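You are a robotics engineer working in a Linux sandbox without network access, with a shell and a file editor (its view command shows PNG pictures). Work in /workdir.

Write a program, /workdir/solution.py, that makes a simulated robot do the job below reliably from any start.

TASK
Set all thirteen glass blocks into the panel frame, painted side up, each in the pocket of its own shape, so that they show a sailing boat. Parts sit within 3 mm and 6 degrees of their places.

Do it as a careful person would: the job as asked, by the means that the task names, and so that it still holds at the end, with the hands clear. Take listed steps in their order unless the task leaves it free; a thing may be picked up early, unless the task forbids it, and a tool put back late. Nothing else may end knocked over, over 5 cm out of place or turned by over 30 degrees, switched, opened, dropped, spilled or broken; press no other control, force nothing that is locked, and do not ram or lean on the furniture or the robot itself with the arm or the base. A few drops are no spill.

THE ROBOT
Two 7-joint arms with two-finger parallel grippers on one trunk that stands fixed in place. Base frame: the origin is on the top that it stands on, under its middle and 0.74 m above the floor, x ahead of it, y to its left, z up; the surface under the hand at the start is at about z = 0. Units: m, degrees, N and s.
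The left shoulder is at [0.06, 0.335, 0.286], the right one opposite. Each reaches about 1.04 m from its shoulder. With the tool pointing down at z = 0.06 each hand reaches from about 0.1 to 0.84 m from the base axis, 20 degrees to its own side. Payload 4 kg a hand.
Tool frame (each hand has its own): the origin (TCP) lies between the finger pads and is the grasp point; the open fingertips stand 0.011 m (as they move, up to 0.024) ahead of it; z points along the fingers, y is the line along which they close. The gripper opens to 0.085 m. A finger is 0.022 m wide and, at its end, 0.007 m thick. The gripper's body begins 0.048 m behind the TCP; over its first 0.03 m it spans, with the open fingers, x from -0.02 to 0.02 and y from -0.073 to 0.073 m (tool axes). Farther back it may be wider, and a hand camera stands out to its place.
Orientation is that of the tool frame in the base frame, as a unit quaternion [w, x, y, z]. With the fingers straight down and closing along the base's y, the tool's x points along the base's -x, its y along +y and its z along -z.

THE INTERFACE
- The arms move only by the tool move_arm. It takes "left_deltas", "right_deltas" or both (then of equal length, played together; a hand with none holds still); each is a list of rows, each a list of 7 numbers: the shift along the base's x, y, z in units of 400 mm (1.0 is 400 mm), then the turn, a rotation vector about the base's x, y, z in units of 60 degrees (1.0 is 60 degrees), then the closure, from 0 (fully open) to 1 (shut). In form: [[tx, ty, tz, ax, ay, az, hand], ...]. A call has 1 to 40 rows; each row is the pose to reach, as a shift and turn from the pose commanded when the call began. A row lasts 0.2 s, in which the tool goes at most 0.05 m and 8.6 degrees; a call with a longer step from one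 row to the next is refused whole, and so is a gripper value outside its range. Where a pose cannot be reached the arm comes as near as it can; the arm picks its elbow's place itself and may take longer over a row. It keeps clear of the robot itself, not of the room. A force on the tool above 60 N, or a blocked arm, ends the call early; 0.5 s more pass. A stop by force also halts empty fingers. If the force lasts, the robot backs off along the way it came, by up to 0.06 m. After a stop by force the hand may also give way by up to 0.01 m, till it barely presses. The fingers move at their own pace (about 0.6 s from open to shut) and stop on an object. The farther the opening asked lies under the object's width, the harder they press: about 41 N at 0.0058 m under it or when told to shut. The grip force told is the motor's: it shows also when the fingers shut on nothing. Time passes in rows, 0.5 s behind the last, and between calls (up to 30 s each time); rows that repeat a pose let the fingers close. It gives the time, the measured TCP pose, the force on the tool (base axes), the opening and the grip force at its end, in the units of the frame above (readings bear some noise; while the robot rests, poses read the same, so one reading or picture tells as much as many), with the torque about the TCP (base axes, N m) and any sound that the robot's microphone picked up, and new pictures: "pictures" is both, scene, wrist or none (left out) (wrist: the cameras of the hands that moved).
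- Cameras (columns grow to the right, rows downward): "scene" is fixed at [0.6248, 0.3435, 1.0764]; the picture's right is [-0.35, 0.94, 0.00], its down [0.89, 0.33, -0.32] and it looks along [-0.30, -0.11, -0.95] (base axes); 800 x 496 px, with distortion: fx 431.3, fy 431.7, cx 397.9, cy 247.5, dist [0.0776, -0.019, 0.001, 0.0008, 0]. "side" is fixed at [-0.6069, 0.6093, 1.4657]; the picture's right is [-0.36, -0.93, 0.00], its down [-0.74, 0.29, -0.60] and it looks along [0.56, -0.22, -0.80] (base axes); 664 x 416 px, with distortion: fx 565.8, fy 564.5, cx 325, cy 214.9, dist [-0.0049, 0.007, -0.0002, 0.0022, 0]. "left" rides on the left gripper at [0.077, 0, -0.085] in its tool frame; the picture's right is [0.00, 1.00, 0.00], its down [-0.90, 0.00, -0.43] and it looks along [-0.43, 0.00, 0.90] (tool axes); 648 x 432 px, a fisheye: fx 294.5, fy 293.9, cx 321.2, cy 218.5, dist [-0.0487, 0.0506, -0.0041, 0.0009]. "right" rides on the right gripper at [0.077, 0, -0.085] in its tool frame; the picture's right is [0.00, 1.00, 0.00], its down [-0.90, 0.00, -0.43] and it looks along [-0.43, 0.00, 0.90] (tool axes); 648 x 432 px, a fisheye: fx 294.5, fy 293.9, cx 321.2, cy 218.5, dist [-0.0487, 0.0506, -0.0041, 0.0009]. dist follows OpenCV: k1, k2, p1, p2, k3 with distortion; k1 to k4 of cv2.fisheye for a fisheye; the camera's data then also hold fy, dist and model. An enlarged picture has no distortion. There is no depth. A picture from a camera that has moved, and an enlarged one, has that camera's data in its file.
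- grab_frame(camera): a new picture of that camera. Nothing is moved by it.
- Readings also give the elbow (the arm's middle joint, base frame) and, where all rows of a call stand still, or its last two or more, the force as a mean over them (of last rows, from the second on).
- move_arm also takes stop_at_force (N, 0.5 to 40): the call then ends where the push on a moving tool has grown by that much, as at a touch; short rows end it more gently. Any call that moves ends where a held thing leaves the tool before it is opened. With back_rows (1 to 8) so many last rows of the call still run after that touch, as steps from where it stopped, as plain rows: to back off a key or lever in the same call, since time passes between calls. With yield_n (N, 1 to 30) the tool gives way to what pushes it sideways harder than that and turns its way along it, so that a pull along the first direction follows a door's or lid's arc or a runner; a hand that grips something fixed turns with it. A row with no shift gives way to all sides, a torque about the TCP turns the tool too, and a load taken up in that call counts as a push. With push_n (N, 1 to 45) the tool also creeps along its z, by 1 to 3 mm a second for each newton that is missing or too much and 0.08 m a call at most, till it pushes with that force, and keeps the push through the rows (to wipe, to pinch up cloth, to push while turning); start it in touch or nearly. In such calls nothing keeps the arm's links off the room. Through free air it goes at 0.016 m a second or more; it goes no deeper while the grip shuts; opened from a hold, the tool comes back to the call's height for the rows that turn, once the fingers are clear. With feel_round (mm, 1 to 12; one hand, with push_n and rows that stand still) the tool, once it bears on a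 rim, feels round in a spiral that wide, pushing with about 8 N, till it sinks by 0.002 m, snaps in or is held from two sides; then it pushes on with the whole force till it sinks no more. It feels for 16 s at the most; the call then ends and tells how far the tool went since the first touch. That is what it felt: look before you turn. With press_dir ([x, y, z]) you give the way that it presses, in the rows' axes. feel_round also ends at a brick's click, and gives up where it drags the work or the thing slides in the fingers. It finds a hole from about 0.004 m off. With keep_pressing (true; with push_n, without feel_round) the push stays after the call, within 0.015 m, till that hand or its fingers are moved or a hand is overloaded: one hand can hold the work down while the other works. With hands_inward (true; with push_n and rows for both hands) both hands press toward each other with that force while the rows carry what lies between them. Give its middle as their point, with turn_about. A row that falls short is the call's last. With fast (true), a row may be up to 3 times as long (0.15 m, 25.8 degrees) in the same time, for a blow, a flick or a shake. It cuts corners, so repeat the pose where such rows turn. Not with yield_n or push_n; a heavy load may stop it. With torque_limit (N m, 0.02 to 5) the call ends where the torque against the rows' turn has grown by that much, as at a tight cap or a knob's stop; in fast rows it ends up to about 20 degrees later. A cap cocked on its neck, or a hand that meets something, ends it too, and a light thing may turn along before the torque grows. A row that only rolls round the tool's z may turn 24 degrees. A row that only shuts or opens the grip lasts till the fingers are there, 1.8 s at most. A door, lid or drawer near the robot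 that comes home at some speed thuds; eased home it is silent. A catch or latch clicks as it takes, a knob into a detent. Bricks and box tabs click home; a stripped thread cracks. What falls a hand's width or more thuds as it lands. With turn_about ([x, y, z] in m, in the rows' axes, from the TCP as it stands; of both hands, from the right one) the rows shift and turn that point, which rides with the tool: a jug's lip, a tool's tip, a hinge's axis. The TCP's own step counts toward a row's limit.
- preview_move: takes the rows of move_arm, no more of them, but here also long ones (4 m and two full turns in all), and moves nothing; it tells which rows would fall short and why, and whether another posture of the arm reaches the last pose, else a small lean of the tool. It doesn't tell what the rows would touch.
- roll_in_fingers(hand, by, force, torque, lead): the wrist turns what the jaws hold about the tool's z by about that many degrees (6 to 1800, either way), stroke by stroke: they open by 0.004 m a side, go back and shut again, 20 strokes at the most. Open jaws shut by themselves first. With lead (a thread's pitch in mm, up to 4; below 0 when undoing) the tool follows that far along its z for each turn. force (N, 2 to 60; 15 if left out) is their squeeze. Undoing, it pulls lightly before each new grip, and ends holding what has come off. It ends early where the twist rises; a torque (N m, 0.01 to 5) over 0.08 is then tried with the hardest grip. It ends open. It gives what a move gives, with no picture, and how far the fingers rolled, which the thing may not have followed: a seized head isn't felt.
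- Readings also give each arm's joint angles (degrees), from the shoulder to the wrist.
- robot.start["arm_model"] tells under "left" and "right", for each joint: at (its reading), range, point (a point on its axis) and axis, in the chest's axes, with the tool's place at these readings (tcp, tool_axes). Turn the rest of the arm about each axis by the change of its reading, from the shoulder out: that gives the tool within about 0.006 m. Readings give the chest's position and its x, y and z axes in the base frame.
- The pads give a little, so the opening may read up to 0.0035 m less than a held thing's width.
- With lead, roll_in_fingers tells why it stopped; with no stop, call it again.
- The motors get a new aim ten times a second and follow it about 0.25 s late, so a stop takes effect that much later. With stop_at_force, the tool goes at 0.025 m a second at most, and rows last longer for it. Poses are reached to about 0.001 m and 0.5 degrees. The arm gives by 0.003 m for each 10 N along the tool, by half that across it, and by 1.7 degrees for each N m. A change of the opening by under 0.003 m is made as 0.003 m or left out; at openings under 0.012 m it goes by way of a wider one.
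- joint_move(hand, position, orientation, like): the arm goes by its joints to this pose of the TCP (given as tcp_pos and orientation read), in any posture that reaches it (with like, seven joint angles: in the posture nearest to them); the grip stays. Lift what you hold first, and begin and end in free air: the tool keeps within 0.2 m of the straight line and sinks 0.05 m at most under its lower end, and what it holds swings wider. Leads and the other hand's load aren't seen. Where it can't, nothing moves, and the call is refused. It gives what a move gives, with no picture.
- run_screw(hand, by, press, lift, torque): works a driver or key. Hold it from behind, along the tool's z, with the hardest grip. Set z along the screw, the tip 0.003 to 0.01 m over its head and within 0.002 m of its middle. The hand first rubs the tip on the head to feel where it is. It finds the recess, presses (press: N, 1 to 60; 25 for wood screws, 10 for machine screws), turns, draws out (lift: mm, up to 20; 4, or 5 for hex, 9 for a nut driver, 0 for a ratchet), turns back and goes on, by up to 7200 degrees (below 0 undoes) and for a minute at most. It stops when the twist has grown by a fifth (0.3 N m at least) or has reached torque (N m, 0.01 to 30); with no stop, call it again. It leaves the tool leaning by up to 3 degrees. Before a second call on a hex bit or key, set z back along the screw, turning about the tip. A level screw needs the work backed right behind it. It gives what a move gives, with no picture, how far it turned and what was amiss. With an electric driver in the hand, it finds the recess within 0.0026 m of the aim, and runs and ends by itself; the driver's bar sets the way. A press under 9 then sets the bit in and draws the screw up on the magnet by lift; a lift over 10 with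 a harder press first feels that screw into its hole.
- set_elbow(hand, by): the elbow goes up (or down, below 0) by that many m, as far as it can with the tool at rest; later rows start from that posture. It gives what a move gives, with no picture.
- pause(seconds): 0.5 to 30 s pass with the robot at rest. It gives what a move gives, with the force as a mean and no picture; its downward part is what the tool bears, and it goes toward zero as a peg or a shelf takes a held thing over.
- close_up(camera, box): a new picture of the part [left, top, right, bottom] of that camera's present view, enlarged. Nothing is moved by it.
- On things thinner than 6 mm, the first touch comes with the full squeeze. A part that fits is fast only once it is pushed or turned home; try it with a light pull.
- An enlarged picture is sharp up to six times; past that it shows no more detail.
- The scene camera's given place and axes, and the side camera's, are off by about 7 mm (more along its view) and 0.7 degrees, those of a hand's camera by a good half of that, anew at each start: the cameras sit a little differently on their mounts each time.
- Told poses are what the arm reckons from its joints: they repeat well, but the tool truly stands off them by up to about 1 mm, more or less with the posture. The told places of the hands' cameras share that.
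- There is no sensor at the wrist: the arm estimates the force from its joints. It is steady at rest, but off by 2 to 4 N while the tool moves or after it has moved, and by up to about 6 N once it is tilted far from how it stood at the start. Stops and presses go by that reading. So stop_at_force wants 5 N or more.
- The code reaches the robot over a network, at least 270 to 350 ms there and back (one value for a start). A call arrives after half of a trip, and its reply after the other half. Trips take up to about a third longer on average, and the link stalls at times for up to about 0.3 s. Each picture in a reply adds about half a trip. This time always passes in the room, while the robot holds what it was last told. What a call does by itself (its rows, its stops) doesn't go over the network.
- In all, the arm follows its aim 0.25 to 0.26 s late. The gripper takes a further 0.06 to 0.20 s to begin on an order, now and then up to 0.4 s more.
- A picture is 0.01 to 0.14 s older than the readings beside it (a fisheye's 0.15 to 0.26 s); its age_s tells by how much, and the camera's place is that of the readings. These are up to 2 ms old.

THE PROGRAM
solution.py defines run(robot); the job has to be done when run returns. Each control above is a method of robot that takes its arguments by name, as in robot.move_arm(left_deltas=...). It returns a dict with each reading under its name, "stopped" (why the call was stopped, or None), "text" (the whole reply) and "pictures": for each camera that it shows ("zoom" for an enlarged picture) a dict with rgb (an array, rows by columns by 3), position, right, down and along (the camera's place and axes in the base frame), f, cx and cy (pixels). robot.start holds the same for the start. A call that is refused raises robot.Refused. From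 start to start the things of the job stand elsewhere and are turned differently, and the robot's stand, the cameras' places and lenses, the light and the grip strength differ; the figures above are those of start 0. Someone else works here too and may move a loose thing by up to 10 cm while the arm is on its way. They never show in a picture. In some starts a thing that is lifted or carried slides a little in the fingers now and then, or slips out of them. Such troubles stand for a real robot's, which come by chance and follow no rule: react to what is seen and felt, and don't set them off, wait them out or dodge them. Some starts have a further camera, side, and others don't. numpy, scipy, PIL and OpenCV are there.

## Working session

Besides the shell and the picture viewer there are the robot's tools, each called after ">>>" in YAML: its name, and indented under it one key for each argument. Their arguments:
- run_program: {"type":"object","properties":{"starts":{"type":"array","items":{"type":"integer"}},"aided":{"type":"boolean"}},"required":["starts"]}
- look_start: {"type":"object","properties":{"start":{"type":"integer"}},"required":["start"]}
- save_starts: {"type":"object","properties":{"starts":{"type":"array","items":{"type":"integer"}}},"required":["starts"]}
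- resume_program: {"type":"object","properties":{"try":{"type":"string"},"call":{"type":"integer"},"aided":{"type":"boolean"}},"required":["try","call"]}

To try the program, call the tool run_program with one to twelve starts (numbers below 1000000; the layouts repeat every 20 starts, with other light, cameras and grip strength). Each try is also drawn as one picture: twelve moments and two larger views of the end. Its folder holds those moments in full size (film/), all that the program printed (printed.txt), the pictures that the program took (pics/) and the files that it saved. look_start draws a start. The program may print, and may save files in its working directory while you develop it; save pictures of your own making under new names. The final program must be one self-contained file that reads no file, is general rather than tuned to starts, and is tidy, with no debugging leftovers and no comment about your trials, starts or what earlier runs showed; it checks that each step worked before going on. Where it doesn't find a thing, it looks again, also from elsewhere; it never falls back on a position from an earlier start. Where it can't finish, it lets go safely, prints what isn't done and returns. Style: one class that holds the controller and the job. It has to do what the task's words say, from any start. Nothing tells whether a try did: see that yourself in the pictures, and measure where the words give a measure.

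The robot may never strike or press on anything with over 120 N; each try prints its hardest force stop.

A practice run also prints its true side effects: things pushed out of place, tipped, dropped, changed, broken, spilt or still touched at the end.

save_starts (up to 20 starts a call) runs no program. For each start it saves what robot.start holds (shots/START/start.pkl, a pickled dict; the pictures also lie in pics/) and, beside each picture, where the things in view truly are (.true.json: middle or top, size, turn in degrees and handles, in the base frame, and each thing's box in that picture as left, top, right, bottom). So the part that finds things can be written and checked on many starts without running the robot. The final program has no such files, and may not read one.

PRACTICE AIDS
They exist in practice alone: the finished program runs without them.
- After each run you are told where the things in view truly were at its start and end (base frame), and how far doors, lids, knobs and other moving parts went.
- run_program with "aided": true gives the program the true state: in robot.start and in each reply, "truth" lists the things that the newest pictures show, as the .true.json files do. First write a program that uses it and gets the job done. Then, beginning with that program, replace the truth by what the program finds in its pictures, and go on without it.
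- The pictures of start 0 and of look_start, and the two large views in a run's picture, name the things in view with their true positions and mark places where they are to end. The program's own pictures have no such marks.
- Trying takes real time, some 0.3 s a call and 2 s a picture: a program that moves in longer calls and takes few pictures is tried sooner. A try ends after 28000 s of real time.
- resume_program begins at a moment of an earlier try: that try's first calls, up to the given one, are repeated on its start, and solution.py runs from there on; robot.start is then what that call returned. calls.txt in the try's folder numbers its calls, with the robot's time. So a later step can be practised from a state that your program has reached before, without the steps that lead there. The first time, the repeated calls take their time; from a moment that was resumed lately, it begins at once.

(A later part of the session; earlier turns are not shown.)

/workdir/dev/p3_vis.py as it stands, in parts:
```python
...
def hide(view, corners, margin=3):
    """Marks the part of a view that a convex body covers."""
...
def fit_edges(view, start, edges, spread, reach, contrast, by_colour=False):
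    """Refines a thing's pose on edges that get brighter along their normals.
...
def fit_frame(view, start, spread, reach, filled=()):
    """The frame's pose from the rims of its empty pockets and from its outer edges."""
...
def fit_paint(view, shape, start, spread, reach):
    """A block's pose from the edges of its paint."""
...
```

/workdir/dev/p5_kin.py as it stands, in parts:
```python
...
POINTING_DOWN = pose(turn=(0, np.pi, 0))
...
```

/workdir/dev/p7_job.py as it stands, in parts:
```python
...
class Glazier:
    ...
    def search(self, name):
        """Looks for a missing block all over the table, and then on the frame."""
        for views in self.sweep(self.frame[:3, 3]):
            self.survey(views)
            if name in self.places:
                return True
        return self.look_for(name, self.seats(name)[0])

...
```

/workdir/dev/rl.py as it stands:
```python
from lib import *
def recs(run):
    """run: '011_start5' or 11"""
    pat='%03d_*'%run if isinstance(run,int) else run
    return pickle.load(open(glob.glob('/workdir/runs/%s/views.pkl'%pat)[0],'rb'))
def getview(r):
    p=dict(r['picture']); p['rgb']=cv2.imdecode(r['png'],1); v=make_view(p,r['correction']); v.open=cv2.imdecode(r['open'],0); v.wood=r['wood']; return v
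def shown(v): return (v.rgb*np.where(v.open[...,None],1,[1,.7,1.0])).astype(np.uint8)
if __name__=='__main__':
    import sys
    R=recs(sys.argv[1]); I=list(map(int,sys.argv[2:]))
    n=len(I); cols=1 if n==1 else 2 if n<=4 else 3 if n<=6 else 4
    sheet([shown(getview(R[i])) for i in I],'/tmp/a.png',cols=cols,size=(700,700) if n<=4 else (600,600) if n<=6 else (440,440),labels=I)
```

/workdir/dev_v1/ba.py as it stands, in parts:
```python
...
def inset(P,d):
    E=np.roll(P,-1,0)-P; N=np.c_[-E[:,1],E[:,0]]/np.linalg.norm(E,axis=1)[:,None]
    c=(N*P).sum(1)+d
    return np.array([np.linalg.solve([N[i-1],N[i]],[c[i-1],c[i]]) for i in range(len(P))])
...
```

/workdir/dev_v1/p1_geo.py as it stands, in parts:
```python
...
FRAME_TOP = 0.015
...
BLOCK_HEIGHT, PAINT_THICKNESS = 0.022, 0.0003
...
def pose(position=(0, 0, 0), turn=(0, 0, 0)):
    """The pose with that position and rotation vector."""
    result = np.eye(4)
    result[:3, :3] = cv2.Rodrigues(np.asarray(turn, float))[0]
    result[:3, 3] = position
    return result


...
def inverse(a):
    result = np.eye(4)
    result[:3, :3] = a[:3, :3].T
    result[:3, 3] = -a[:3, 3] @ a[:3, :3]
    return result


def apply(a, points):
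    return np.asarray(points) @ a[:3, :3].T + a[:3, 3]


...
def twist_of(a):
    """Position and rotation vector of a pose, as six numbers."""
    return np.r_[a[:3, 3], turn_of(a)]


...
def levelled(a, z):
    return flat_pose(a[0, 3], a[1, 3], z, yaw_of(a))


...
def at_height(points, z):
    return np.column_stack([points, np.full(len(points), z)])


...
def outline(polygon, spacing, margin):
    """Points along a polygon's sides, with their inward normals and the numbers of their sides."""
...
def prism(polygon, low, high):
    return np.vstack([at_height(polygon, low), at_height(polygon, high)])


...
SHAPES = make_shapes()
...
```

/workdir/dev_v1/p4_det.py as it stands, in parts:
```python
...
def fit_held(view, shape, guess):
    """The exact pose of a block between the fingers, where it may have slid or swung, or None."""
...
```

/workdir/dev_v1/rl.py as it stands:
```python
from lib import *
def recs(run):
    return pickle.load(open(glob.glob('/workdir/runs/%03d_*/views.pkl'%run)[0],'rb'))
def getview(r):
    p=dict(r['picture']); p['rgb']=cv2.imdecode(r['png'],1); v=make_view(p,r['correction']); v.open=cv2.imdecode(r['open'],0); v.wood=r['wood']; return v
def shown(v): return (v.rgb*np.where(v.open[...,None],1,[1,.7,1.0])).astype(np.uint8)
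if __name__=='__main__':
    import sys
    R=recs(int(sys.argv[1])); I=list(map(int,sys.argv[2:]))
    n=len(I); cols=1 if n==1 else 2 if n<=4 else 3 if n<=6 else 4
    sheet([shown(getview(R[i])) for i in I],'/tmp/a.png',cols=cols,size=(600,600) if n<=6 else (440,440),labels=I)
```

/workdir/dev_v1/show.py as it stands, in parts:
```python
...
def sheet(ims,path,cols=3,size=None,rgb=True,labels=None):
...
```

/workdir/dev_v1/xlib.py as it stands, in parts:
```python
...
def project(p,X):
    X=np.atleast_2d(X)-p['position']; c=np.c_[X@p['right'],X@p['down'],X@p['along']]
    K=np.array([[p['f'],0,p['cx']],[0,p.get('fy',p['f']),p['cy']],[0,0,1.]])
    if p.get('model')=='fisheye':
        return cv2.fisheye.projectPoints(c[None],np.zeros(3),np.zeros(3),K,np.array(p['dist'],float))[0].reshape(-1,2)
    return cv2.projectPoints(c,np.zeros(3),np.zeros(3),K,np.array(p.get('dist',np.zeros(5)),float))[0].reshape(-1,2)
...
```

View /tmp/a.png

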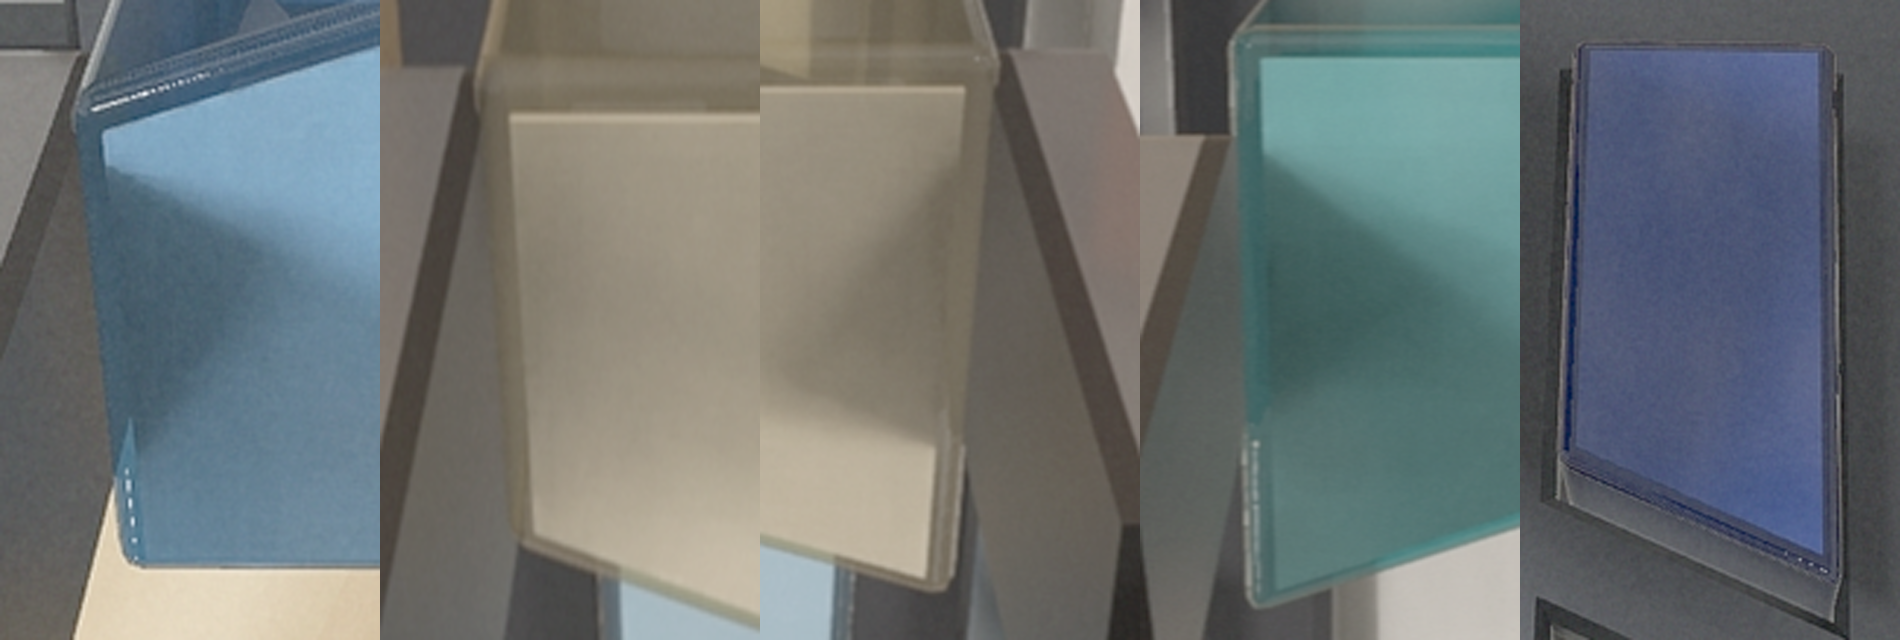

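```bash
cd /workdir/dev; cat > heldset.py <<'EOF'
from rl import *
import re,os
def held_cases(pats):
    out=[]
    for pat in pats:
      for f in sorted(glob.glob('/workdir/runs/%s*/trace.txt'%pat)):
        run=f.split('/')[-2]; R=recs(run); v=None
        for l in open(f):
            m=re.search(r'view (\d+)',l)
            if m: v=int(m.group(1))
            m=re.search(r' insert (\w+) (.*?) <(\S+) (\S+) (\S+) y',l)
            if m: gp=np.array([float(x) for x in m.groups()[2:]])/1000
            m=re.search(r'transfer .* kind=\[(.*?)\]',l)
            if m: kind=np.radians([float(x) for x in m.group(1).split(',')]); first=True
            m=re.search(r'= fit_held (.*?) -> (.*)',l)
            if m:
                r=R[v]; tool=r['arms'][r['cam']][0]
                grip=pose(gp)@pose(turn=(0,0,kind[0]))@pose(turn=(kind[2],kind[1],0))@POINTING_DOWN
                out.append(SimpleNamespace(run=run,v=v,name=m.group(1),r=r,tool=tool,grip=grip,guess=tool@inverse(grip),ok=not m.group(2).startswith('None'),first=first,kind=kind)); first=False
    return out
if __name__=='__main__':
    import sys
    last=None
    for c in held_cases(sys.argv[1:]):
        p=fit_held(getview(c.r),SHAPES[c.name],c.guess)
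        if c.run!=last: print(c.run); last=c.run
        if p is None: print('  ',c.v,c.name,c.r['cam'],None); continue
        T=inverse(c.tool)@p; d=twist_of(inverse(c.guess)@p); s=np.sign(T[1,1])
        print('  %3d %-10s %-5s y %.2f  roll %.2f yaw %.2f | dx %.1f dz %.1f swing %.1f'%(c.v,c.name,c.r['cam'],T[1,3]*1000,np.degrees(T[1,2]),np.degrees(T[1,0]*s),d[0]*1000,d[2]*1000,np.degrees(d[4])))
EOF
python3 heldset.py 008 009 011
```

```text
008_start4
   11 navy       right y -0.16  roll 0.32 yaw 0.29 | dx -0.8 dz -0.4 swing -0.3
   14 teal       right y -0.52  roll -0.03 yaw 0.10 | dx 0.4 dz -0.9 swing 0.5
   17 blue       right y -0.62  roll -0.00 yaw 0.01 | dx -0.5 dz -0.0 swing 0.0
   18 blue       right y 0.12  roll 0.16 yaw -0.02 | dx -0.5 dz -0.4 swing 0.1
   19 blue       right y -0.17  roll -0.03 yaw 0.02 | dx -1.1 dz -0.2 swing 0.0
   20 blue       right y -0.07  roll -0.01 yaw 0.02 | dx -1.2 dz -0.5 swing -0.2
   23 left sky   right y -0.51  roll -0.11 yaw 0.19 | dx -0.6 dz -0.2 swing 0.8
   24 left sky   right y -0.37  roll -0.48 yaw 0.22 | dx -1.0 dz -0.3 swing 0.9
   25 left sky   right y -0.32  roll -0.04 yaw 0.30 | dx -0.6 dz -0.5 swing 0.9
   26 left sky   right y -0.58  roll -0.05 yaw 0.24 | dx -0.6 dz -0.9 swing 0.9
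   27 left sky   right y -0.51  roll 0.63 yaw 0.31 | dx -0.4 dz -0.3 swing 1.1
   28 left sky   right y -0.29  roll -0.38 yaw 0.28 | dx -0.6 dz 0.1 swing 0.8
   29 left sky   right y -0.36  roll -0.23 yaw 0.29 | dx -1.0 dz -0.2 swing 1.0
   30 left sky   right y -0.19  roll -0.09 yaw 0.39 | dx -0.6 dz -0.5 swing 1.0
   33 left sky   right y 1.61  roll 0.12 yaw 0.31 | dx 0.3 dz 1.0 swing 0.2
   34 left sky   right y 0.65  roll 0.22 yaw 0.21 | dx -0.1 dz 0.2 swing -0.0
   35 left sky   right y 0.71  roll 0.29 yaw 0.29 | dx -0.5 dz 0.5 swing 0.1
   36 left sky   right y 0.86  roll 0.13 yaw 0.23 | dx -0.0 dz 0.7 swing -0.7
   37 left sky   right y 0.69  roll 0.19 yaw 0.30 | dx -0.4 dz 0.6 swing 0.2
   38 left sky   right y 0.28  roll 0.23 yaw 0.24 | dx -0.4 dz 0.6 swing -0.2
   39 left sky   right y 0.62  roll 0.27 yaw 0.29 | dx -0.7 dz 0.2 swing 0.1
   40 left sky   right y 0.49  roll 0.21 yaw 0.08 | dx 0.0 dz -0.0 swing -0.7
   43 left sky   right y -0.36  roll 0.01 yaw -0.08 | dx -0.8 dz -0.4 swing 0.5
   44 left sky   right y -0.15  roll -0.05 yaw -0.01 | dx -1.0 dz -0.5 swing 0.7
   45 left sky right None
   46 left sky   right y -0.19  roll 0.14 yaw 0.06 | dx -0.9 dz -1.0 swing 0.5
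   47 left sky   right y -0.20  roll -0.02 yaw -0.11 | dx -0.8 dz -0.8 swing 0.3
   48 left sky right None
   49 left sky right None
   50 left sky   right y 0.05  roll 0.40 yaw -0.09 | dx -0.4 dz -1.1 swing 0.3
   53 left sky   right y -0.28  roll -0.15 yaw 0.23 | dx -0.3 dz -0.4 swing 0.1
   54 left sky   right y -0.20  roll 0.06 yaw 0.20 | dx -0.1 dz -0.5 swing 0.4
   55 left sky   right y -0.35  roll -0.53 yaw 0.39 | dx 0.0 dz -0.8 swing 1.0
   56 left sky   right y -0.34  roll -0.11 yaw 0.21 | dx 0.2 dz -1.0 swing -0.2
   57 left sky   right y -0.19  roll -0.15 yaw 0.25 | dx -0.2 dz -0.7 swing 0.7
   58 left sky   right y -0.42  roll 0.11 yaw 0.29 | dx -0.3 dz -1.0 swing 0.4
   59 left sky right None
   60 left sky   right y -0.33  roll -0.01 yaw 0.11 | dx -0.4 dz -0.9 swing -0.3
   63 left sky   right y -0.34  roll -0.71 yaw -0.44 | dx -1.1 dz 0.6 swing -0.3
   64 left sky   right y 0.28  roll -0.38 yaw -0.02 | dx -0.0 dz 0.5 swing -0.3
   65 left sky   right y 0.87  roll -0.74 yaw -0.03 | dx -0.5 dz 0.5 swing -0.4
   66 left sky right None
   67 left sky   right y 0.64  roll -0.63 yaw -0.08 | dx -0.2 dz 0.8 swing -0.6
   68 left sky   right y 0.55  roll -0.76 yaw 0.04 | dx -0.1 dz 0.3 swing -0.4
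   69 left sky   right y 0.38  roll -0.75 yaw -0.13 | dx -0.5 dz 0.3 swing -0.7
   70 left sky right None
   73 left sky   right y 0.89  roll 0.09 yaw 0.02 | dx -0.4 dz 0.1 swing 0.6
   74 left sky   right y 0.62  roll 0.06 yaw -0.05 | dx 0.2 dz -0.0 swing 0.3
   75 left sky   right y 0.45  roll 0.05 yaw -0.04 | dx -0.0 dz 0.3 swing 0.6
   76 left sky   right y 0.13  roll 0.02 yaw 0.00 | dx -0.1 dz 0.1 swing 0.6
   77 left sky   right y 0.55  roll 0.11 yaw -0.00 | dx -0.4 dz 0.6 swing 0.9
   78 left sky   right y 0.20  roll -0.12 yaw 0.05 | dx 0.2 dz 0.2 swing 0.4
   79 left sky   right y 0.67  roll -0.00 yaw 0.01 | dx 0.1 dz 0.5 swing 0.6
   80 left sky   right y 0.35  roll -0.02 yaw -0.03 | dx -0.5 dz 0.6 swing 0.6
   83 left sky   right y 0.71  roll 0.06 yaw -0.01 | dx -0.7 dz -0.3 swing 0.2
   84 left sky   right y 0.60  roll 0.14 yaw -0.07 | dx -0.8 dz -0.1 swing 0.1
   85 left sky   right y 0.53  roll 0.27 yaw -0.16 | dx -1.0 dz 0.1 swing 0.1
   86 left sky   right y 0.62  roll 0.09 yaw -0.19 | dx -0.8 dz -0.2 swing -0.5
   87 left sky   right y 0.70  roll 0.14 yaw -0.17 | dx -0.6 dz -0.1 swing 0.2
   88 left sky   right y 0.64  roll 0.09 yaw -0.06 | dx -1.0 dz -0.0 swing 0.1
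   89 left sky   right y 0.37  roll 0.11 yaw -0.05 | dx -0.5 dz -0.0 swing 0.2
   90 left sky   right y 0.48  roll 0.16 yaw -0.17 | dx -0.6 dz -0.7 swing -0.7
   93 left sky   right y -0.19  roll 0.16 yaw 0.33 | dx -1.1 dz -0.0 swing 0.6
   94 left sky   right y -0.32  roll 0.21 yaw 0.39 | dx -1.1 dz -0.5 swing 0.5
   95 left sky   right y -0.01  roll 0.01 yaw 0.37 | dx -0.7 dz -0.1 swing 0.6
   96 left sky   right y -0.49  roll -0.01 yaw 0.31 | dx -1.1 dz -0.6 swing 0.5
   97 left sky   right y 0.14  roll -0.05 yaw 0.27 | dx -0.9 dz -0.3 swing 0.6
   98 left sky   right y -0.53  roll 0.02 yaw 0.44 | dx -1.0 dz -1.0 swing 0.4
   99 left sky   right y -0.13  roll -0.05 yaw 0.38 | dx -0.7 dz -0.2 swing 0.6
  100 left sky   right y -0.37  roll -0.13 yaw 0.44 | dx -1.0 dz -0.7 swing 0.7
  103 left sky   right y -0.42  roll 0.55 yaw 0.25 | dx -0.1 dz -0.1 swing 0.7
  106 white      left  y 0.29  roll 0.44 yaw -0.39 | dx 0.2 dz -0.3 swing 0.8
  109 orange     left  y 0.42  roll 0.19 yaw -0.32 | dx -1.4 dz -0.6 swing 0.9
  110 orange     left  y 0.55  roll 0.35 yaw -0.30 | dx -0.9 dz -0.8 swing 0.8
  111 orange     left  y 0.42  roll 0.19 yaw -0.22 | dx -1.0 dz -1.0 swing 0.9
   112 orange left None
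  113 orange     left  y 0.32  roll -0.26 yaw -0.26 | dx -1.2 dz -0.9 swing 0.3
  114 orange     left  y 0.32  roll 0.02 yaw -0.36 | dx -1.1 dz -1.0 swing 0.7
  115 orange     left  y 0.65  roll 0.09 yaw -0.23 | dx -0.9 dz -0.1 swing 0.9
   116 orange left None
  119 orange     left  y -0.23  roll 0.04 yaw -0.42 | dx -1.0 dz 0.0 swing -0.0
  122 right sky  right y 0.41  roll 0.09 yaw -0.08 | dx 0.5 dz 0.6 swing -0.5
  123 right sky  right y 0.51  roll 0.12 yaw -0.09 | dx 0.4 dz 0.2 swing -0.7
  124 right sky  right y 0.66  roll 0.06 yaw -0.20 | dx 0.4 dz 0.8 swing -0.7
  125 right sky  right y 0.62  roll 0.04 yaw -0.10 | dx 0.3 dz 0.4 swing -0.5
  126 right sky  right y 0.59  roll 0.11 yaw -0.16 | dx 0.6 dz 0.3 swing -0.6
  127 right sky  right y 0.54  roll 0.12 yaw -0.09 | dx 0.3 dz 0.2 swing -0.7
  128 right sky  right y 0.76  roll 0.04 yaw -0.15 | dx 1.0 dz 0.1 swing -0.6
  129 right sky  right y 0.60  roll 0.07 yaw -0.09 | dx 0.6 dz 0.2 swing -0.6
  132 right sky  right y -0.51  roll -0.28 yaw 0.14 | dx -1.2 dz -0.2 swing 0.2
  135 pale blue  left  y 0.27  roll 0.00 yaw -0.37 | dx -0.8 dz -0.0 swing -0.5
  138 cream      left  y 0.68  roll 0.16 yaw -0.42 | dx -1.9 dz -0.2 swing -0.1
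   139 cream left None
  140 cream      left  y 0.19  roll 0.08 yaw -0.52 | dx -1.9 dz 0.1 swing -0.2
  141 cream      left  y 0.46  roll 0.18 yaw -0.39 | dx -2.2 dz -0.8 swing -0.0
  142 cream      left  y 0.79  roll 0.34 yaw -0.44 | dx -2.0 dz -0.9 swing -0.0
  143 cream      left  y 0.37  roll 0.43 yaw -0.66 | dx -3.1 dz 0.0 swing 0.6
  144 cream      left  y 0.41  roll 0.03 yaw -0.46 | dx -2.0 dz -0.6 swing -0.3
  145 cream      left  y 0.71  roll 0.31 yaw -0.60 | dx -2.3 dz -1.0 swing 0.1
  148 cream      left  y -0.03  roll 0.07 yaw -0.10 | dx -1.6 dz -0.2 swing 0.4
  151 yellow     right y -0.59  roll 0.16 yaw -0.33 | dx -0.2 dz -0.0 swing 0.3
  154 aqua       right y -0.16  roll 0.07 yaw -0.15 | dx -0.7 dz 0.0 swing 0.8
  157 red        right y -0.20  roll 0.30 yaw 0.07 | dx -0.3 dz -0.6 swing 0.2
  160 green      left  y 0.40  roll -0.27 yaw -0.29 | dx -1.2 dz -0.5 swing 0.5
009_start0
   11 navy       left  y 0.69  roll -0.09 yaw -0.05 | dx 1.7 dz -0.3 swing 0.0
   14 teal       left  y -0.13  roll 0.86 yaw -0.09 | dx 1.4 dz 0.1 swing -0.4
   15 teal       left  y -0.40  roll 1.05 yaw -0.02 | dx 1.0 dz -0.2 swing -0.4
   18 teal       left  y 0.37  roll -0.01 yaw -0.12 | dx 1.3 dz -0.0 swing -0.3
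   21 blue       right y -0.30  roll -0.03 yaw -0.05 | dx 0.4 dz -3.0 swing -1.1
   29 left sky   left  y -0.26  roll -0.10 yaw 0.04 | dx 0.6 dz -0.3 swing 0.4
   32 white      left  y -0.74  roll -0.62 yaw 0.14 | dx -0.1 dz -0.6 swing -0.9
   35 orange     left  y -0.46  roll -0.41 yaw -0.14 | dx 1.3 dz 0.6 swing 0.2
   36 orange     left  y -0.55  roll -0.30 yaw -0.15 | dx 2.0 dz -0.1 swing 0.3
   37 orange     left  y -0.31  roll -0.31 yaw -0.12 | dx 1.9 dz 0.3 swing 0.3
   38 orange     left  y -0.31  roll -0.34 yaw -0.21 | dx 1.8 dz 0.5 swing -0.3
   39 orange     left  y -0.80  roll -0.25 yaw -0.22 | dx 1.9 dz 0.3 swing 0.3
   40 orange     left  y -0.33  roll -0.26 yaw -0.13 | dx 1.4 dz 0.4 swing 0.3
   41 orange     left  y -0.43  roll -0.33 yaw -0.07 | dx 1.6 dz 0.3 swing 0.1
   42 orange     left  y -0.39  roll -0.35 yaw -0.05 | dx 1.6 dz 0.2 swing -0.2
   45 orange     left  y -0.05  roll 0.04 yaw -0.06 | dx 0.7 dz -0.6 swing -0.1
   48 right sky  left  y 0.25  roll 0.27 yaw -0.00 | dx 1.6 dz -0.3 swing 0.1
   51 pale blue  left  y 0.37  roll 0.11 yaw -0.31 | dx 0.9 dz -0.1 swing 0.6
   54 cream      left  y 0.43  roll 0.31 yaw 0.07 | dx -0.2 dz -2.5 swing -2.8
   57 yellow     left  y 0.39  roll 0.14 yaw -0.13 | dx -0.1 dz 0.2 swing -0.0
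   60 aqua       left  y 0.04  roll 0.01 yaw 0.12 | dx -0.5 dz 0.2 swing 0.8
   63 red        left  y 0.08  roll 0.43 yaw -0.03 | dx -0.4 dz -2.1 swing -0.0
   66 green      right y 0.51  roll -0.29 yaw 0.45 | dx -0.4 dz -0.1 swing -0.2
011_start11
   11 navy       right y 0.56  roll -0.17 yaw -0.09 | dx -0.5 dz -0.1 swing 0.0
   16 teal       left  y 1.12  roll 0.22 yaw 0.05 | dx 0.9 dz -0.5 swing -0.3
   19 blue       left  y 1.11  roll -0.19 yaw -0.14 | dx 0.1 dz -0.5 swing -0.6
   22 left sky   right y 0.81  roll -0.16 yaw -0.01 | dx 0.2 dz -0.3 swing 0.1
   25 white      right y -0.43  roll -0.24 yaw -0.11 | dx 1.4 dz -1.0 swing -0.7
   28 orange     right y 0.36  roll -0.04 yaw -0.21 | dx -0.2 dz -0.2 swing 0.3
   33 right sky  left  y -0.43  roll 0.04 yaw -0.23 | dx 1.0 dz -0.1 swing 0.4
   36 pale blue  left  y 1.16  roll -0.29 yaw -0.02 | dx 0.1 dz -0.9 swing -0.4
   39 cream      right y 0.44  roll 0.11 yaw 0.17 | dx -0.7 dz -0.2 swing 0.2
   42 yellow     right y 0.34  roll -0.73 yaw -0.20 | dx -0.4 dz -1.1 swing 0.0
   45 aqua       right y 0.41  roll -0.06 yaw -0.15 | dx 0.4 dz -1.4 swing 0.8
   48 red        left  y -0.81  roll 0.64 yaw -0.31 | dx 1.1 dz 0.4 swing 0.1
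   51 green      left  y 0.81  roll 0.09 yaw -0.08 | dx 3.4 dz 0.2 swing -0.7
011_start2
   11 navy       right y -0.44  roll -0.20 yaw 0.18 | dx 0.4 dz -0.8 swing 0.1
   16 teal       right y 0.88  roll -0.23 yaw 0.12 | dx 0.1 dz -0.6 swing -0.1
   19 blue       left  y 0.31  roll 0.01 yaw 0.53 | dx 1.3 dz -0.3 swing -0.3
   22 left sky   right y 0.71  roll 0.11 yaw 0.29 | dx -1.1 dz -4.3 swing 2.2
   25 white      left  y 0.57  roll -0.18 yaw 0.20 | dx -0.4 dz -0.5 swing -1.0
   28 orange     right y 0.45  roll 0.08 yaw -0.17 | dx -1.3 dz -1.0 swing 0.2
   31 right sky  left  y 0.37  roll 0.06 yaw 0.13 | dx 0.7 dz -0.1 swing -1.0
   34 pale blue  left  y 0.13  roll -0.33 yaw -0.01 | dx 0.6 dz -0.6 swing -0.3
   37 cream      right y 0.78  roll 0.01 yaw -0.18 | dx 0.4 dz -0.1 swing -0.1
   40 yellow     left  y 0.16  roll -0.19 yaw 0.40 | dx -0.6 dz -0.1 swing 0.4
   45 aqua       right y 0.49  roll 0.39 yaw 0.00 | dx 0.3 dz -0.6 swing 1.2
   48 red        right y -0.15  roll -0.24 yaw -0.39 | dx -0.6 dz -0.6 swing -0.3
   51 green      right y -0.35  roll -0.28 yaw 0.07 | dx 0.7 dz 0.1 swing -0.8
011_start3
   11 navy       right y 0.13  roll -0.24 yaw -0.03 | dx 0.2 dz -0.4 swing 0.3
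   16 teal       right y 0.44  roll 0.50 yaw 0.01 | dx -0.2 dz -0.6 swing -0.6
   19 blue       right y -0.06  roll -0.11 yaw 0.14 | dx 0.7 dz -0.2 swing -0.4
   22 left sky   right y 0.29  roll -0.07 yaw 0.00 | dx 0.6 dz 0.2 swing 0.4
   25 white      right y 0.64  roll 0.05 yaw -0.00 | dx 0.8 dz -2.1 swing -0.4
   28 orange     right y 0.39  roll 0.31 yaw -0.16 | dx 1.0 dz -0.7 swing 0.7
   31 right sky  right y -0.05  roll 0.09 yaw -0.04 | dx -0.0 dz -2.7 swing -2.5
   36 pale blue  left  y 1.23  roll 0.20 yaw 0.15 | dx -0.7 dz -0.5 swing -0.5
   39 cream      left  y 1.04  roll -0.01 yaw 0.23 | dx -0.7 dz -0.0 swing -0.6
   42 yellow     right y -0.09  roll -0.11 yaw 0.26 | dx -0.0 dz -1.2 swing 0.3
   45 aqua       right y -0.16  roll -0.42 yaw 0.06 | dx 0.1 dz 0.6 swing 0.1
   48 red        left  y 1.44  roll -0.18 yaw -0.20 | dx 0.6 dz -0.4 swing 0.2
   49 red        left  y 1.18  roll -0.05 yaw -0.16 | dx 0.6 dz 0.0 swing 0.2
   53 red        left  y 1.22  roll 0.06 yaw -0.13 | dx 0.2 dz -0.2 swing 0.3
   56 green      left  y 1.27  roll -0.00 yaw 0.13 | dx 0.2 dz 0.1 swing -0.3
011_start5
   13 navy       left  y -0.75  roll 0.09 yaw 0.03 | dx 2.0 dz -0.8 swing -0.0
   17 teal       left  y 0.74  roll -0.17 yaw -0.06 | dx -1.0 dz -5.5 swing -2.4
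   20 blue       left  y -0.75  roll -0.14 yaw -0.11 | dx 2.3 dz 0.6 swing -0.4
   23 left sky   right y -0.39  roll -0.08 yaw 0.00 | dx 1.5 dz -0.5 swing -1.1
   26 white      left  y -0.93  roll 0.20 yaw -0.12 | dx 1.4 dz -0.2 swing 0.1
   29 orange     right y 0.01  roll -0.37 yaw 0.14 | dx 1.1 dz -0.2 swing -0.3
   32 right sky left None
   33 right sky left None
   34 right sky left None
   35 right sky left None
   36 right sky left None
   37 right sky left None
   38 right sky left None
   39 right sky left None
   42 right sky left None
   43 right sky left None
   44 right sky  left  y 0.96  roll 0.83 yaw 0.23 | dx 1.5 dz -0.3 swing 1.0
   47 pale blue  right y -0.15  roll 0.03 yaw 0.14 | dx 2.0 dz -0.0 swing -0.8
   50 cream right None
   51 cream right None
   52 cream right None
   53 cream right None
   54 cream right None
   55 cream      right y -0.20  roll -0.59 yaw 0.37 | dx 0.6 dz -1.5 swing -2.4
   58 yellow     left  y 0.69  roll -0.06 yaw -0.22 | dx 1.0 dz -1.2 swing 0.3
   61 aqua right None
   62 aqua       right y 0.72  roll -0.13 yaw 0.11 | dx 1.1 dz -0.2 swing -0.5
   65 red        left  y -0.56  roll 0.19 yaw -0.08 | dx 1.8 dz -0.3 swing -0.2
   68 green      left  y -1.04  roll 0.08 yaw -0.17 | dx 0.2 dz -0.1 swing -0.1
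```

```bash
cd /workdir/dev; cat > t_h3.py <<'EOF'
from heldset import *
C=held_cases(['011_start5'])
ims=[]
for c in C:
    if c.ok and c.v not in (44,55,62): continue
    view=getview(c.r); view.open[:]=1; sh=SHAPES[c.name]
    for sp in ((0.004, 0.0015, 0.004, 0.02, 0.15, 0.02),(0.003, 0.0005, 0.002, 0.006, 0.05, 0.006)):
        f=fit_paint(view,sh,c.guess,sp,0.004); d=twist_of(inverse(c.guess)@f.pose)
        print(c.v,c.name,np.round(d[:3]*1000,1),np.round(np.degrees(d[3:]),1),[round(x,2) for x in f.groups.values()],'e%.2f'%f.error)
    if c.v in (32,42,50,61):
        k=2.5; im=cv2.resize((255*(view.rgb/255)**.7).astype(np.uint8),None,fx=k,fy=k,interpolation=cv2.INTER_CUBIC)
        uv=project(view,apply(f.pose,sh.corners)); lo=np.maximum(uv.min(0)-15,0).astype(int); sz=int(np.ptp(uv,axis=0).max()+30)
        for poly,z,col in ((sh.paint,0,(255,0,255)),(sh.body,-.001,(255,0,0))):
            q=(project(view,apply(f.pose,at_height(outline(poly,0.003,0)[0],z)))+.5)*k-.5
            for a in q: cv2.circle(im,tuple(np.round(a*16).astype(int)),24,col,-1,cv2.LINE_AA,4)
        ims.append(im[int(lo[1]*k):int((lo[1]+sz)*k),int(lo[0]*k):int((lo[0]+sz)*k)])
sheet(ims,'/tmp/a.png',cols=2,size=(760,760))
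EOF
python3 t_h3.py
```

```text
32 right sky [ 0.4 -1.1  0.5] [0.1 0.5 0.1] [0.06, 1.0, 0.82, 1.0] e0.11
32 right sky [ 1.7 -0.7 -1.4] [ 0.  -1.2 -0.2] [0.06, 1.0, 0.82, 1.0] e0.07
33 right sky [-1.  -1.3  2.4] [0.1 2.2 0.6] [0.28, 1.0, 0.86, 1.0] e0.16
33 right sky [ 0.8 -0.8 -0.2] [ 0.  -0.2  0.1] [0.17, 1.0, 0.86, 1.0] e0.08
34 right sky [-0.  -1.2  0.7] [0.1 0.9 0.2] [0.22, 1.0, 0.86, 1.0] e0.14
34 right sky [ 1.3 -0.8 -1.3] [ 0.1 -0.9 -0.1] [0.06, 1.0, 0.86, 1.0] e0.04
35 right sky [ 0.7 -0.9  0. ] [ 0.2 -0.1  0. ] [0.44, 1.0, 1.0, 1.0] e0.10
35 right sky [ 0.7 -0.9 -0. ] [ 0.  -0.1  0. ] [0.44, 1.0, 1.0, 1.0] e0.11
36 right sky [-0.7 -1.3  1.9] [0.3 2.5 0.7] [0.28, 1.0, 0.79, 1.0] e0.20
36 right sky [ 1.1 -0.8 -0.6] [-0.  -0.2  0. ] [0.17, 1.0, 0.79, 1.0] e0.08
37 right sky [ 0.3 -1.2  1. ] [0.1 0.8 0.2] [0.28, 1.0, 0.82, 1.0] e0.07
37 right sky [ 1.7 -0.8 -1.1] [ 0.  -1.2 -0.2] [0.11, 1.0, 0.82, 1.0] e0.10
38 right sky [ 1.2 -1.  -0.6] [ 0.1 -0.3 -0. ] [0.11, 1.0, 0.86, 1.0] e0.06
38 right sky [ 1.7 -0.9 -1.4] [ 0.  -1.  -0.1] [0.06, 1.0, 0.86, 1.0] e0.06
39 right sky [ 0.7 -1.  -0. ] [ 0.  -0.3  0. ] [0.44, 1.0, 1.0, 1.0] e0.08
39 right sky [ 0.7 -1.  -0. ] [-0.  -0.3  0. ] [0.44, 1.0, 1.0, 1.0] e0.09
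42 right sky [ 0.8 -0.8 -0.8] [ 0.5 -1.4 -0.4] [0.39, 0.44, 1.0, 1.0] e0.10
42 right sky [-0.3 -0.4 -2.1] [ 0.  -0.2 -0.1] [0.11, 0.44, 1.0, 1.0] e0.10
43 right sky [ 0.5 -0.8 -0.4] [ 0.3 -1.3 -0.4] [0.5, 0.41, 1.0, 1.0] e0.17
43 right sky [ 0.6 -0.7 -0.3] [-0.  -1.  -0.3] [0.5, 0.41, 1.0, 1.0] e0.30
44 right sky [ 0.2 -0.8 -0.6] [ 0.2 -1.3 -0.3] [0.5, 0.48, 1.0, 1.0] e0.20
44 right sky [-0.8 -0.5 -1.7] [ 0.  -0.5 -0.1] [0.11, 0.56, 1.0, 1.0] e0.15
50 cream [ 0.9  0.1 -1.5] [-0.6 -2.3  0.4] [0.38, 0.48, 1.0, 1.0] e0.18
50 cream [ 1.1  0.  -1.2] [-0.1 -2.5  0. ] [0.29, 0.52, 1.0, 1.0] e0.13
51 cream [ 0.7  0.  -1.2] [-0.7 -2.3  0.4] [0.48, 0.74, 1.0, 1.0] e0.22
51 cream [ 0.7  0.  -1.2] [-0.1 -2.2  0.1] [0.38, 0.65, 1.0, 1.0] e0.24
52 cream [ 1.1  0.6 -1.3] [-0.5 -2.1  0.4] [0.38, 0.17, 1.0, 1.0] e0.22
52 cream [ 1.3  0.6 -0.9] [-0.  -2.4  0. ] [0.29, 0.22, 1.0, 1.0] e0.14
53 cream [ 1.1  0.3 -0.9] [-0.3 -1.4  0.3] [0.38, 0.87, 1.0, 1.0] e0.14
53 cream [ 1.2  0.3 -0.9] [-0.  -1.2  0.1] [0.48, 0.91, 1.0, 1.0] e0.14
54 cream [ 1.   0.  -1.3] [-0.5 -2.   0.4] [0.38, 0.87, 1.0, 1.0] e0.17
54 cream [ 1.2 -0.  -1.1] [-0.  -2.1  0.1] [0.29, 0.91, 1.0, 1.0] e0.13
55 cream [ 0.6  0.2 -1.6] [-0.6 -2.3  0.3] [0.48, 0.7, 1.0, 1.0] e0.21
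55 cream [ 0.6  0.2 -1.5] [-0.1 -2.1  0.1] [0.57, 0.7, 1.0, 1.0] e0.24
61 aqua [ 1.5  0.5 -0.2] [ 0.1 -0.5  0.1] [0.41, 0.9, 1.0, 1.0] e0.10
61 aqua [ 1.5  0.5 -0.2] [ 0.  -0.4  0. ] [0.44, 0.9, 1.0, 1.0] e0.10
62 aqua [ 1.1  0.7 -0.2] [ 0.1 -0.5  0.1] [0.67, 0.95, 1.0, 1.0] e0.14
62 aqua [ 1.1  0.7 -0.2] [ 0.  -0.4  0.1] [0.67, 0.95, 1.0, 1.0] e0.13
```

View /tmp/a.png

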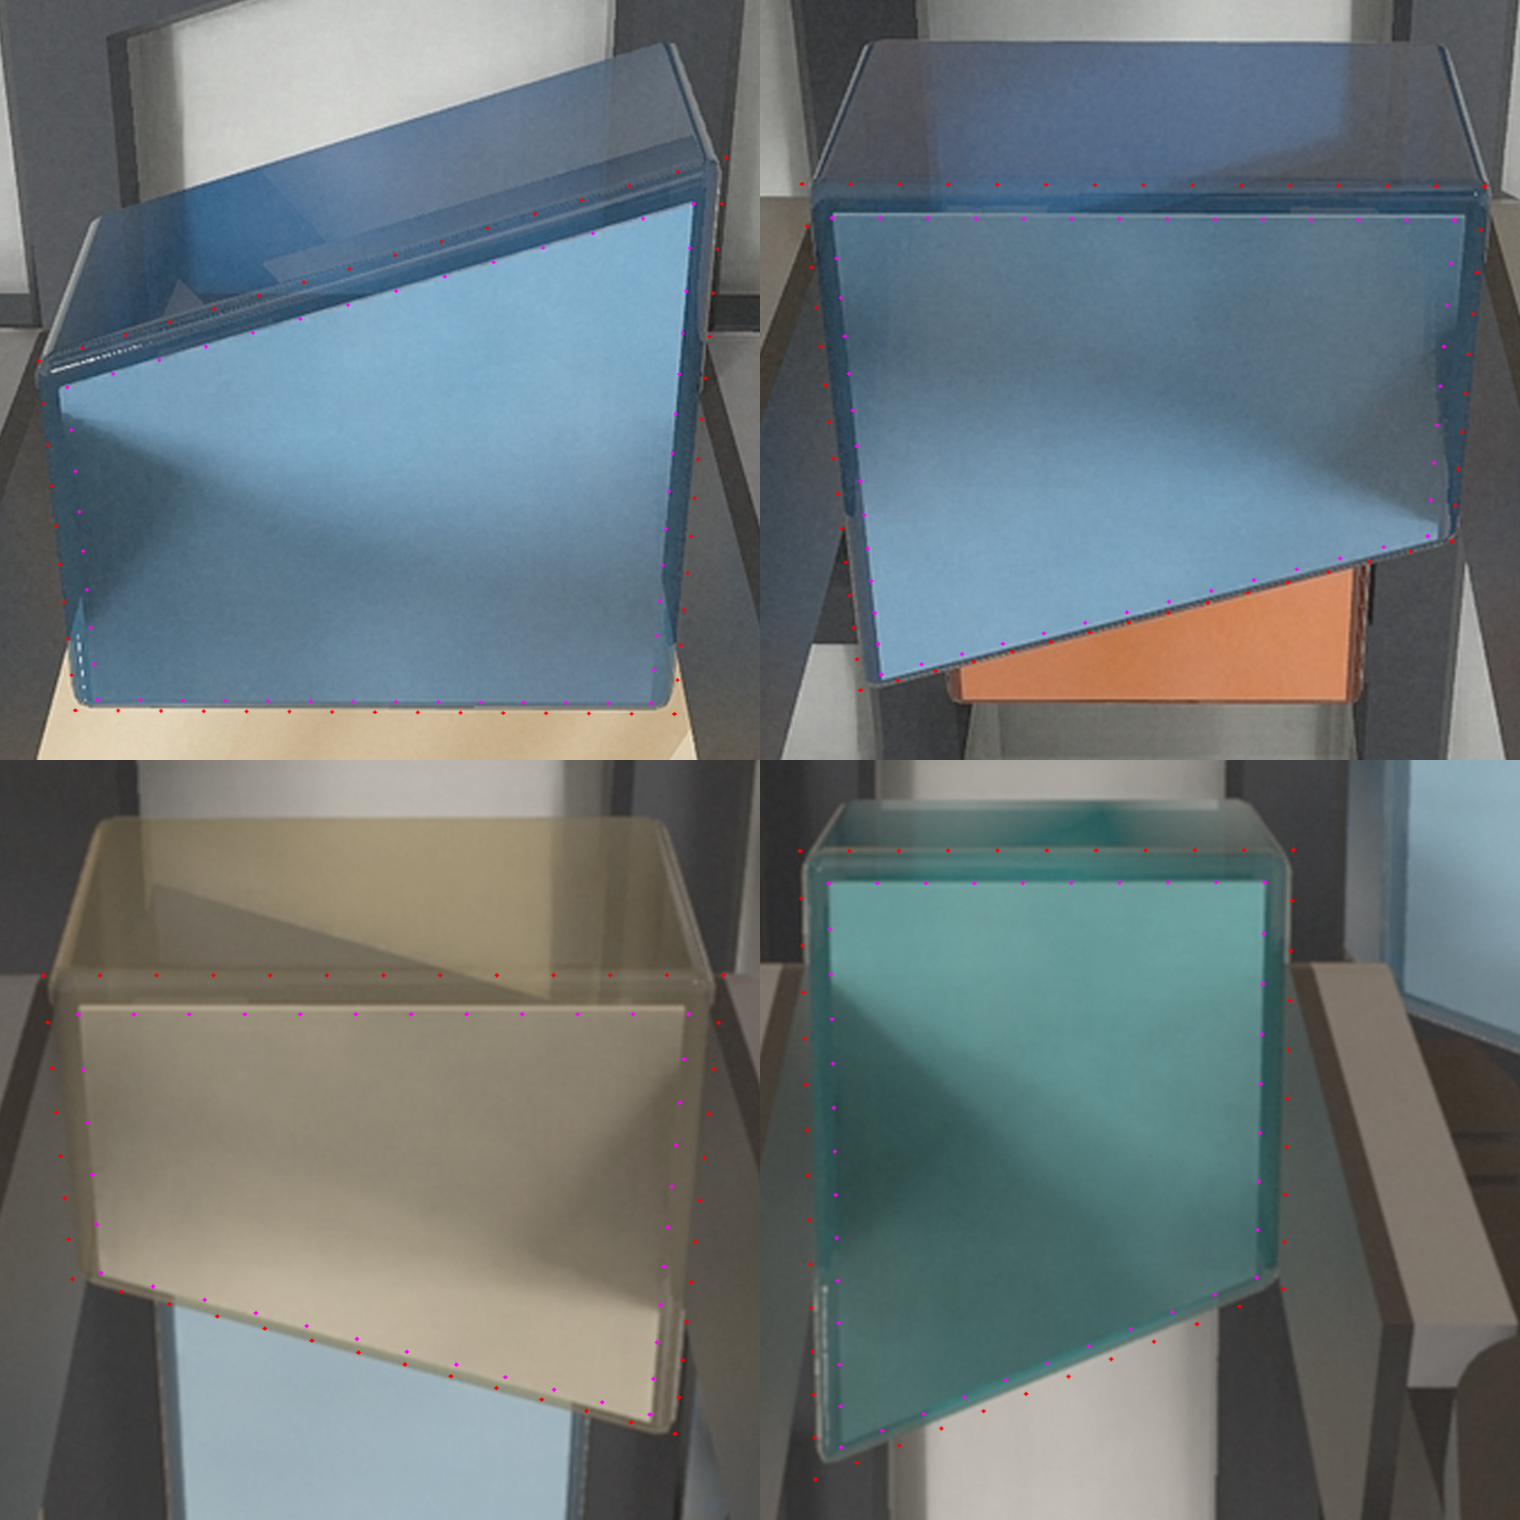

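```bash
cd /workdir/dev; grep -n "view \|fit_frame" ../runs/011_start3/trace.txt | sed -n '/view 42/,/view 58/p' | cut -c1-230; cat > t_ff.py <<'EOF'
from heldset import *
import sys
def overlay(c):
    view=getview(c.r); sh=SHAPES[c.name]; p=fit_held(view,sh,c.guess)
    hide(view, apply(p if p is not None else c.guess, prism(inset(sh.body, -0.001), -BLOCK_HEIGHT, 0)))
    dbg=[]; fe=find_edges
    def spy(view,pixels,across,reach,by):
        o,s=fe(view,pixels,across,reach,by); dbg.append((view,pixels,across,o,s)); return o,s
    globals()['find_edges']=spy; fit_edges.__globals__['find_edges']=spy
    f=fit_frame(view,levelled(c.r['frame'],FRAME_TOP),(0.003, 0.003, 0.0003, 0.0015, 0.0015, 0.02),0.005,c.r['seated'])
    fit_edges.__globals__['find_edges']=fe; globals()['find_edges']=fe
    v,px,ac,o,s=dbg[-1]; k=2
    im=cv2.resize((255*(shown(v)/255)**.6).astype(np.uint8),None,fx=k,fy=k,interpolation=cv2.INTER_CUBIC)
    for a,oo,ss in zip(px,o,s): cv2.circle(im,tuple(np.round(((a+.5)*k-.5)*16).astype(int)),40,(0,255,0) if ss>8 and abs(oo)<.9 else (255,255,0) if ss>8 else (255,0,0),-1,cv2.LINE_AA,4)
    print(c.run,c.v,c.name,'%.2f %d'%(f.support,f.count),{k:round(x,2) for k,x in f.groups.items()})
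    return im
if __name__=='__main__':
    C=held_cases([sys.argv[1]]); I=list(map(int,sys.argv[2:]))
    sheet([overlay(c) for c in C if c.v in I],'/tmp/a.png',cols=2,size=(900,900))
EOF
python3 t_ff.py 011_start3 45 48 49 56
```

```text
523:185  422.5     view 42 right zoom
526:185  422.5     = fit_frame <309.1 70.3 15.0 y-89.8 t0.0> -> fit(<308.8 69.8 14.9 y-89.8 t0.0> s=0.92 n=48 e=0.06 {2: 1.0, 4: 0.0, 5: 1.0, 6: 0.83}) 
535:190  431.2         view 43 right zoom
538:190  431.2         = fit_frame <308.8 69.8 15.0 y-89.8 t0.0> -> fit(<308.9 70.1 14.9 y-89.8 t0.0> s=0.99 n=88 e=0.24 {2: 1.0, 5: 0.83, 6: 1.0, 7: 1.0}) 
548:192  435.3     view 44 right zoom
561:198  447.8     view 45 right zoom
564:198  447.8     = fit_frame <308.9 70.1 15.0 y-89.8 t0.0> -> fit(<309.9 70.5 14.9 y-89.8 t0.0> s=0.68 n=42 e=0.17 {3: 1.0, 4: 0.0, 5: 1.0, 6: 1.0, 7: 0.33}) 
573:203  456.3         view 46 right zoom
576:203  456.3         = fit_frame <309.9 70.5 15.0 y-89.8 t0.0> -> fit(<309.2 69.7 15.0 y-89.8 t0.0> s=0.58 n=60 e=0.06 {0: 1.0, 3: 1.0, 4: 0.0, 6: 0.0, 7: 0.0}) 
590:209  469.9     view 47 left zoom
603:215  482.6     view 48 left zoom
606:215  482.6     = fit_frame <309.2 69.7 15.0 y-89.8 t0.0> -> fit(<309.0 70.8 14.8 y-89.8 t0.0> s=0.57 n=49 e=0.13 {0: 1.0, 3: 1.0, 4: 0.0, 5: 1.0, 6: 0.11, 7: 0.0}) 
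614:220  490.1     view 49 left zoom
617:220  490.1     = fit_frame <309.0 70.8 15.0 y-89.8 t0.0> -> fit(<309.0 71.1 14.7 y-89.8 t0.0> s=0.41 n=36 e=0.21 {0: 1.0, 3: 1.0, 4: 0.0, 5: 0.15, 6: 0.0, 7: 0.0}) 
618:221  490.1     view 50 left wide
619:222  490.1     view 51 scene wide
620:223  490.1     view 52 side wide
622:223  490.1       = fit_frame <310.0 72.0 15.0 y-88.0 t0.0> -> fit(<309.6 70.7 15.2 y-89.8 t0.1> s=0.65 n=154 e=0.32 {0: 1.0, 1: 1.0, 2: 1.0, 3: 1.0, 4: 0.1, 5: 0.96, 6: 0.33, 7: 0.52}) 
623:223  490.1       = fit_frame <313.5 71.9 15.0 y-92.5 t0.0> -> fit(<309.5 70.7 15.2 y-89.7 t0.2> s=0.65 n=151 e=0.33 {0: 1.0, 1: 1.0, 2: 1.0, 3: 0.0, 4: 0.12, 5: 0.96, 6: 0.33, 7: 0.52}) 
624:223  490.1       = fit_frame <455.0 -43.0 15.0 y90.0 t0.0> -> fit(<462.1 -46.9 18.3 y90.6 t0.0> s=0.08 n=9 e=0.23 {1: 0.17, 4: 0.0, 5: 0.0, 6: 0.0, 7: 0.0}) 
625:223  490.1       = fit_frame <306.9 73.0 15.0 y-87.5 t0.0> -> fit(<309.6 70.6 15.3 y-89.8 t0.1> s=0.67 n=168 e=0.32 {0: 1.0, 1: 1.0, 2: 1.0, 3: 1.0, 4: 0.1, 5: 0.96, 6: 0.35, 7: 0.52}) 
626:223  490.1       = fit_frame <331.2 -91.7 15.0 y-75.0 t0.0> -> fit(<334.3 -88.9 11.4 y-71.1 t0.1> s=0.23 n=16 e=0.22 {0: 0.22, 2: 0.0, 3: 0.26, 6: 0.0, 7: 0.0}) 
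627:223  490.1       = fit_frame <309.6 68.5 15.0 y-87.5 t0.0> -> fit(<309.6 70.7 15.2 y-89.8 t0.1> s=0.65 n=155 e=0.32 {0: 1.0, 1: 1.0, 2: 1.0, 3: 1.0, 4: 0.1, 5: 0.96, 6: 0.33, 7: 0.52}) 
631:225  494.5     view 53 left zoom
634:225  494.5     = fit_frame <309.6 70.6 15.0 y-89.8 t0.0> -> fit(<309.1 71.1 15.2 y-89.7 t0.1> s=0.78 n=71 e=0.41 {0: 1.0, 3: 1.0, 4: 0.06, 5: 0.62, 6: 1.0, 7: 1.0}) 
643:230  502.8         view 54 left zoom
646:230  502.8         = fit_frame <309.1 71.1 15.0 y-89.7 t0.0> -> fit(<309.3 71.0 15.2 y-89.7 t0.1> s=0.68 n=73 e=0.31 {0: 1.0, 3: 1.0, 4: 0.0, 5: 0.73, 6: 0.0, 7: 1.0}) 
657:233  507.6     view 55 left zoom
670:239  520.2     view 56 left zoom
673:239  520.2     = fit_frame <309.3 71.0 15.0 y-89.7 t0.0> -> fit(<308.8 70.6 14.9 y-89.8 t0.0> s=0.74 n=28 e=0.06 {0: 1.0, 4: 0.0, 5: 1.0, 6: 0.0}) 
682:244  528.5         view 57 left zoom
685:244  528.5         = fit_frame <308.8 70.6 15.0 y-89.8 t0.0> -> fit(<308.9 70.6 15.0 y-89.7 t0.0> s=1.00 n=27 e=0.02 {0: 1.0}) 
696:247  533.0   view 58 left zoom
011_start3 45 aqua 0.68 42 {3: 1.0, 4: 0.0, 5: 1.0, 6: 1.0, 7: 0.33}
011_start3 48 red 0.57 49 {0: 1.0, 3: 1.0, 4: 0.0, 5: 1.0, 6: 0.11, 7: 0.0}
011_start3 49 red 0.41 36 {0: 1.0, 3: 1.0, 4: 0.0, 5: 0.15, 6: 0.0, 7: 0.0}
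011_start3 56 green 0.74 28 {0: 1.0, 4: 0.0, 5: 1.0, 6: 0.0}
```

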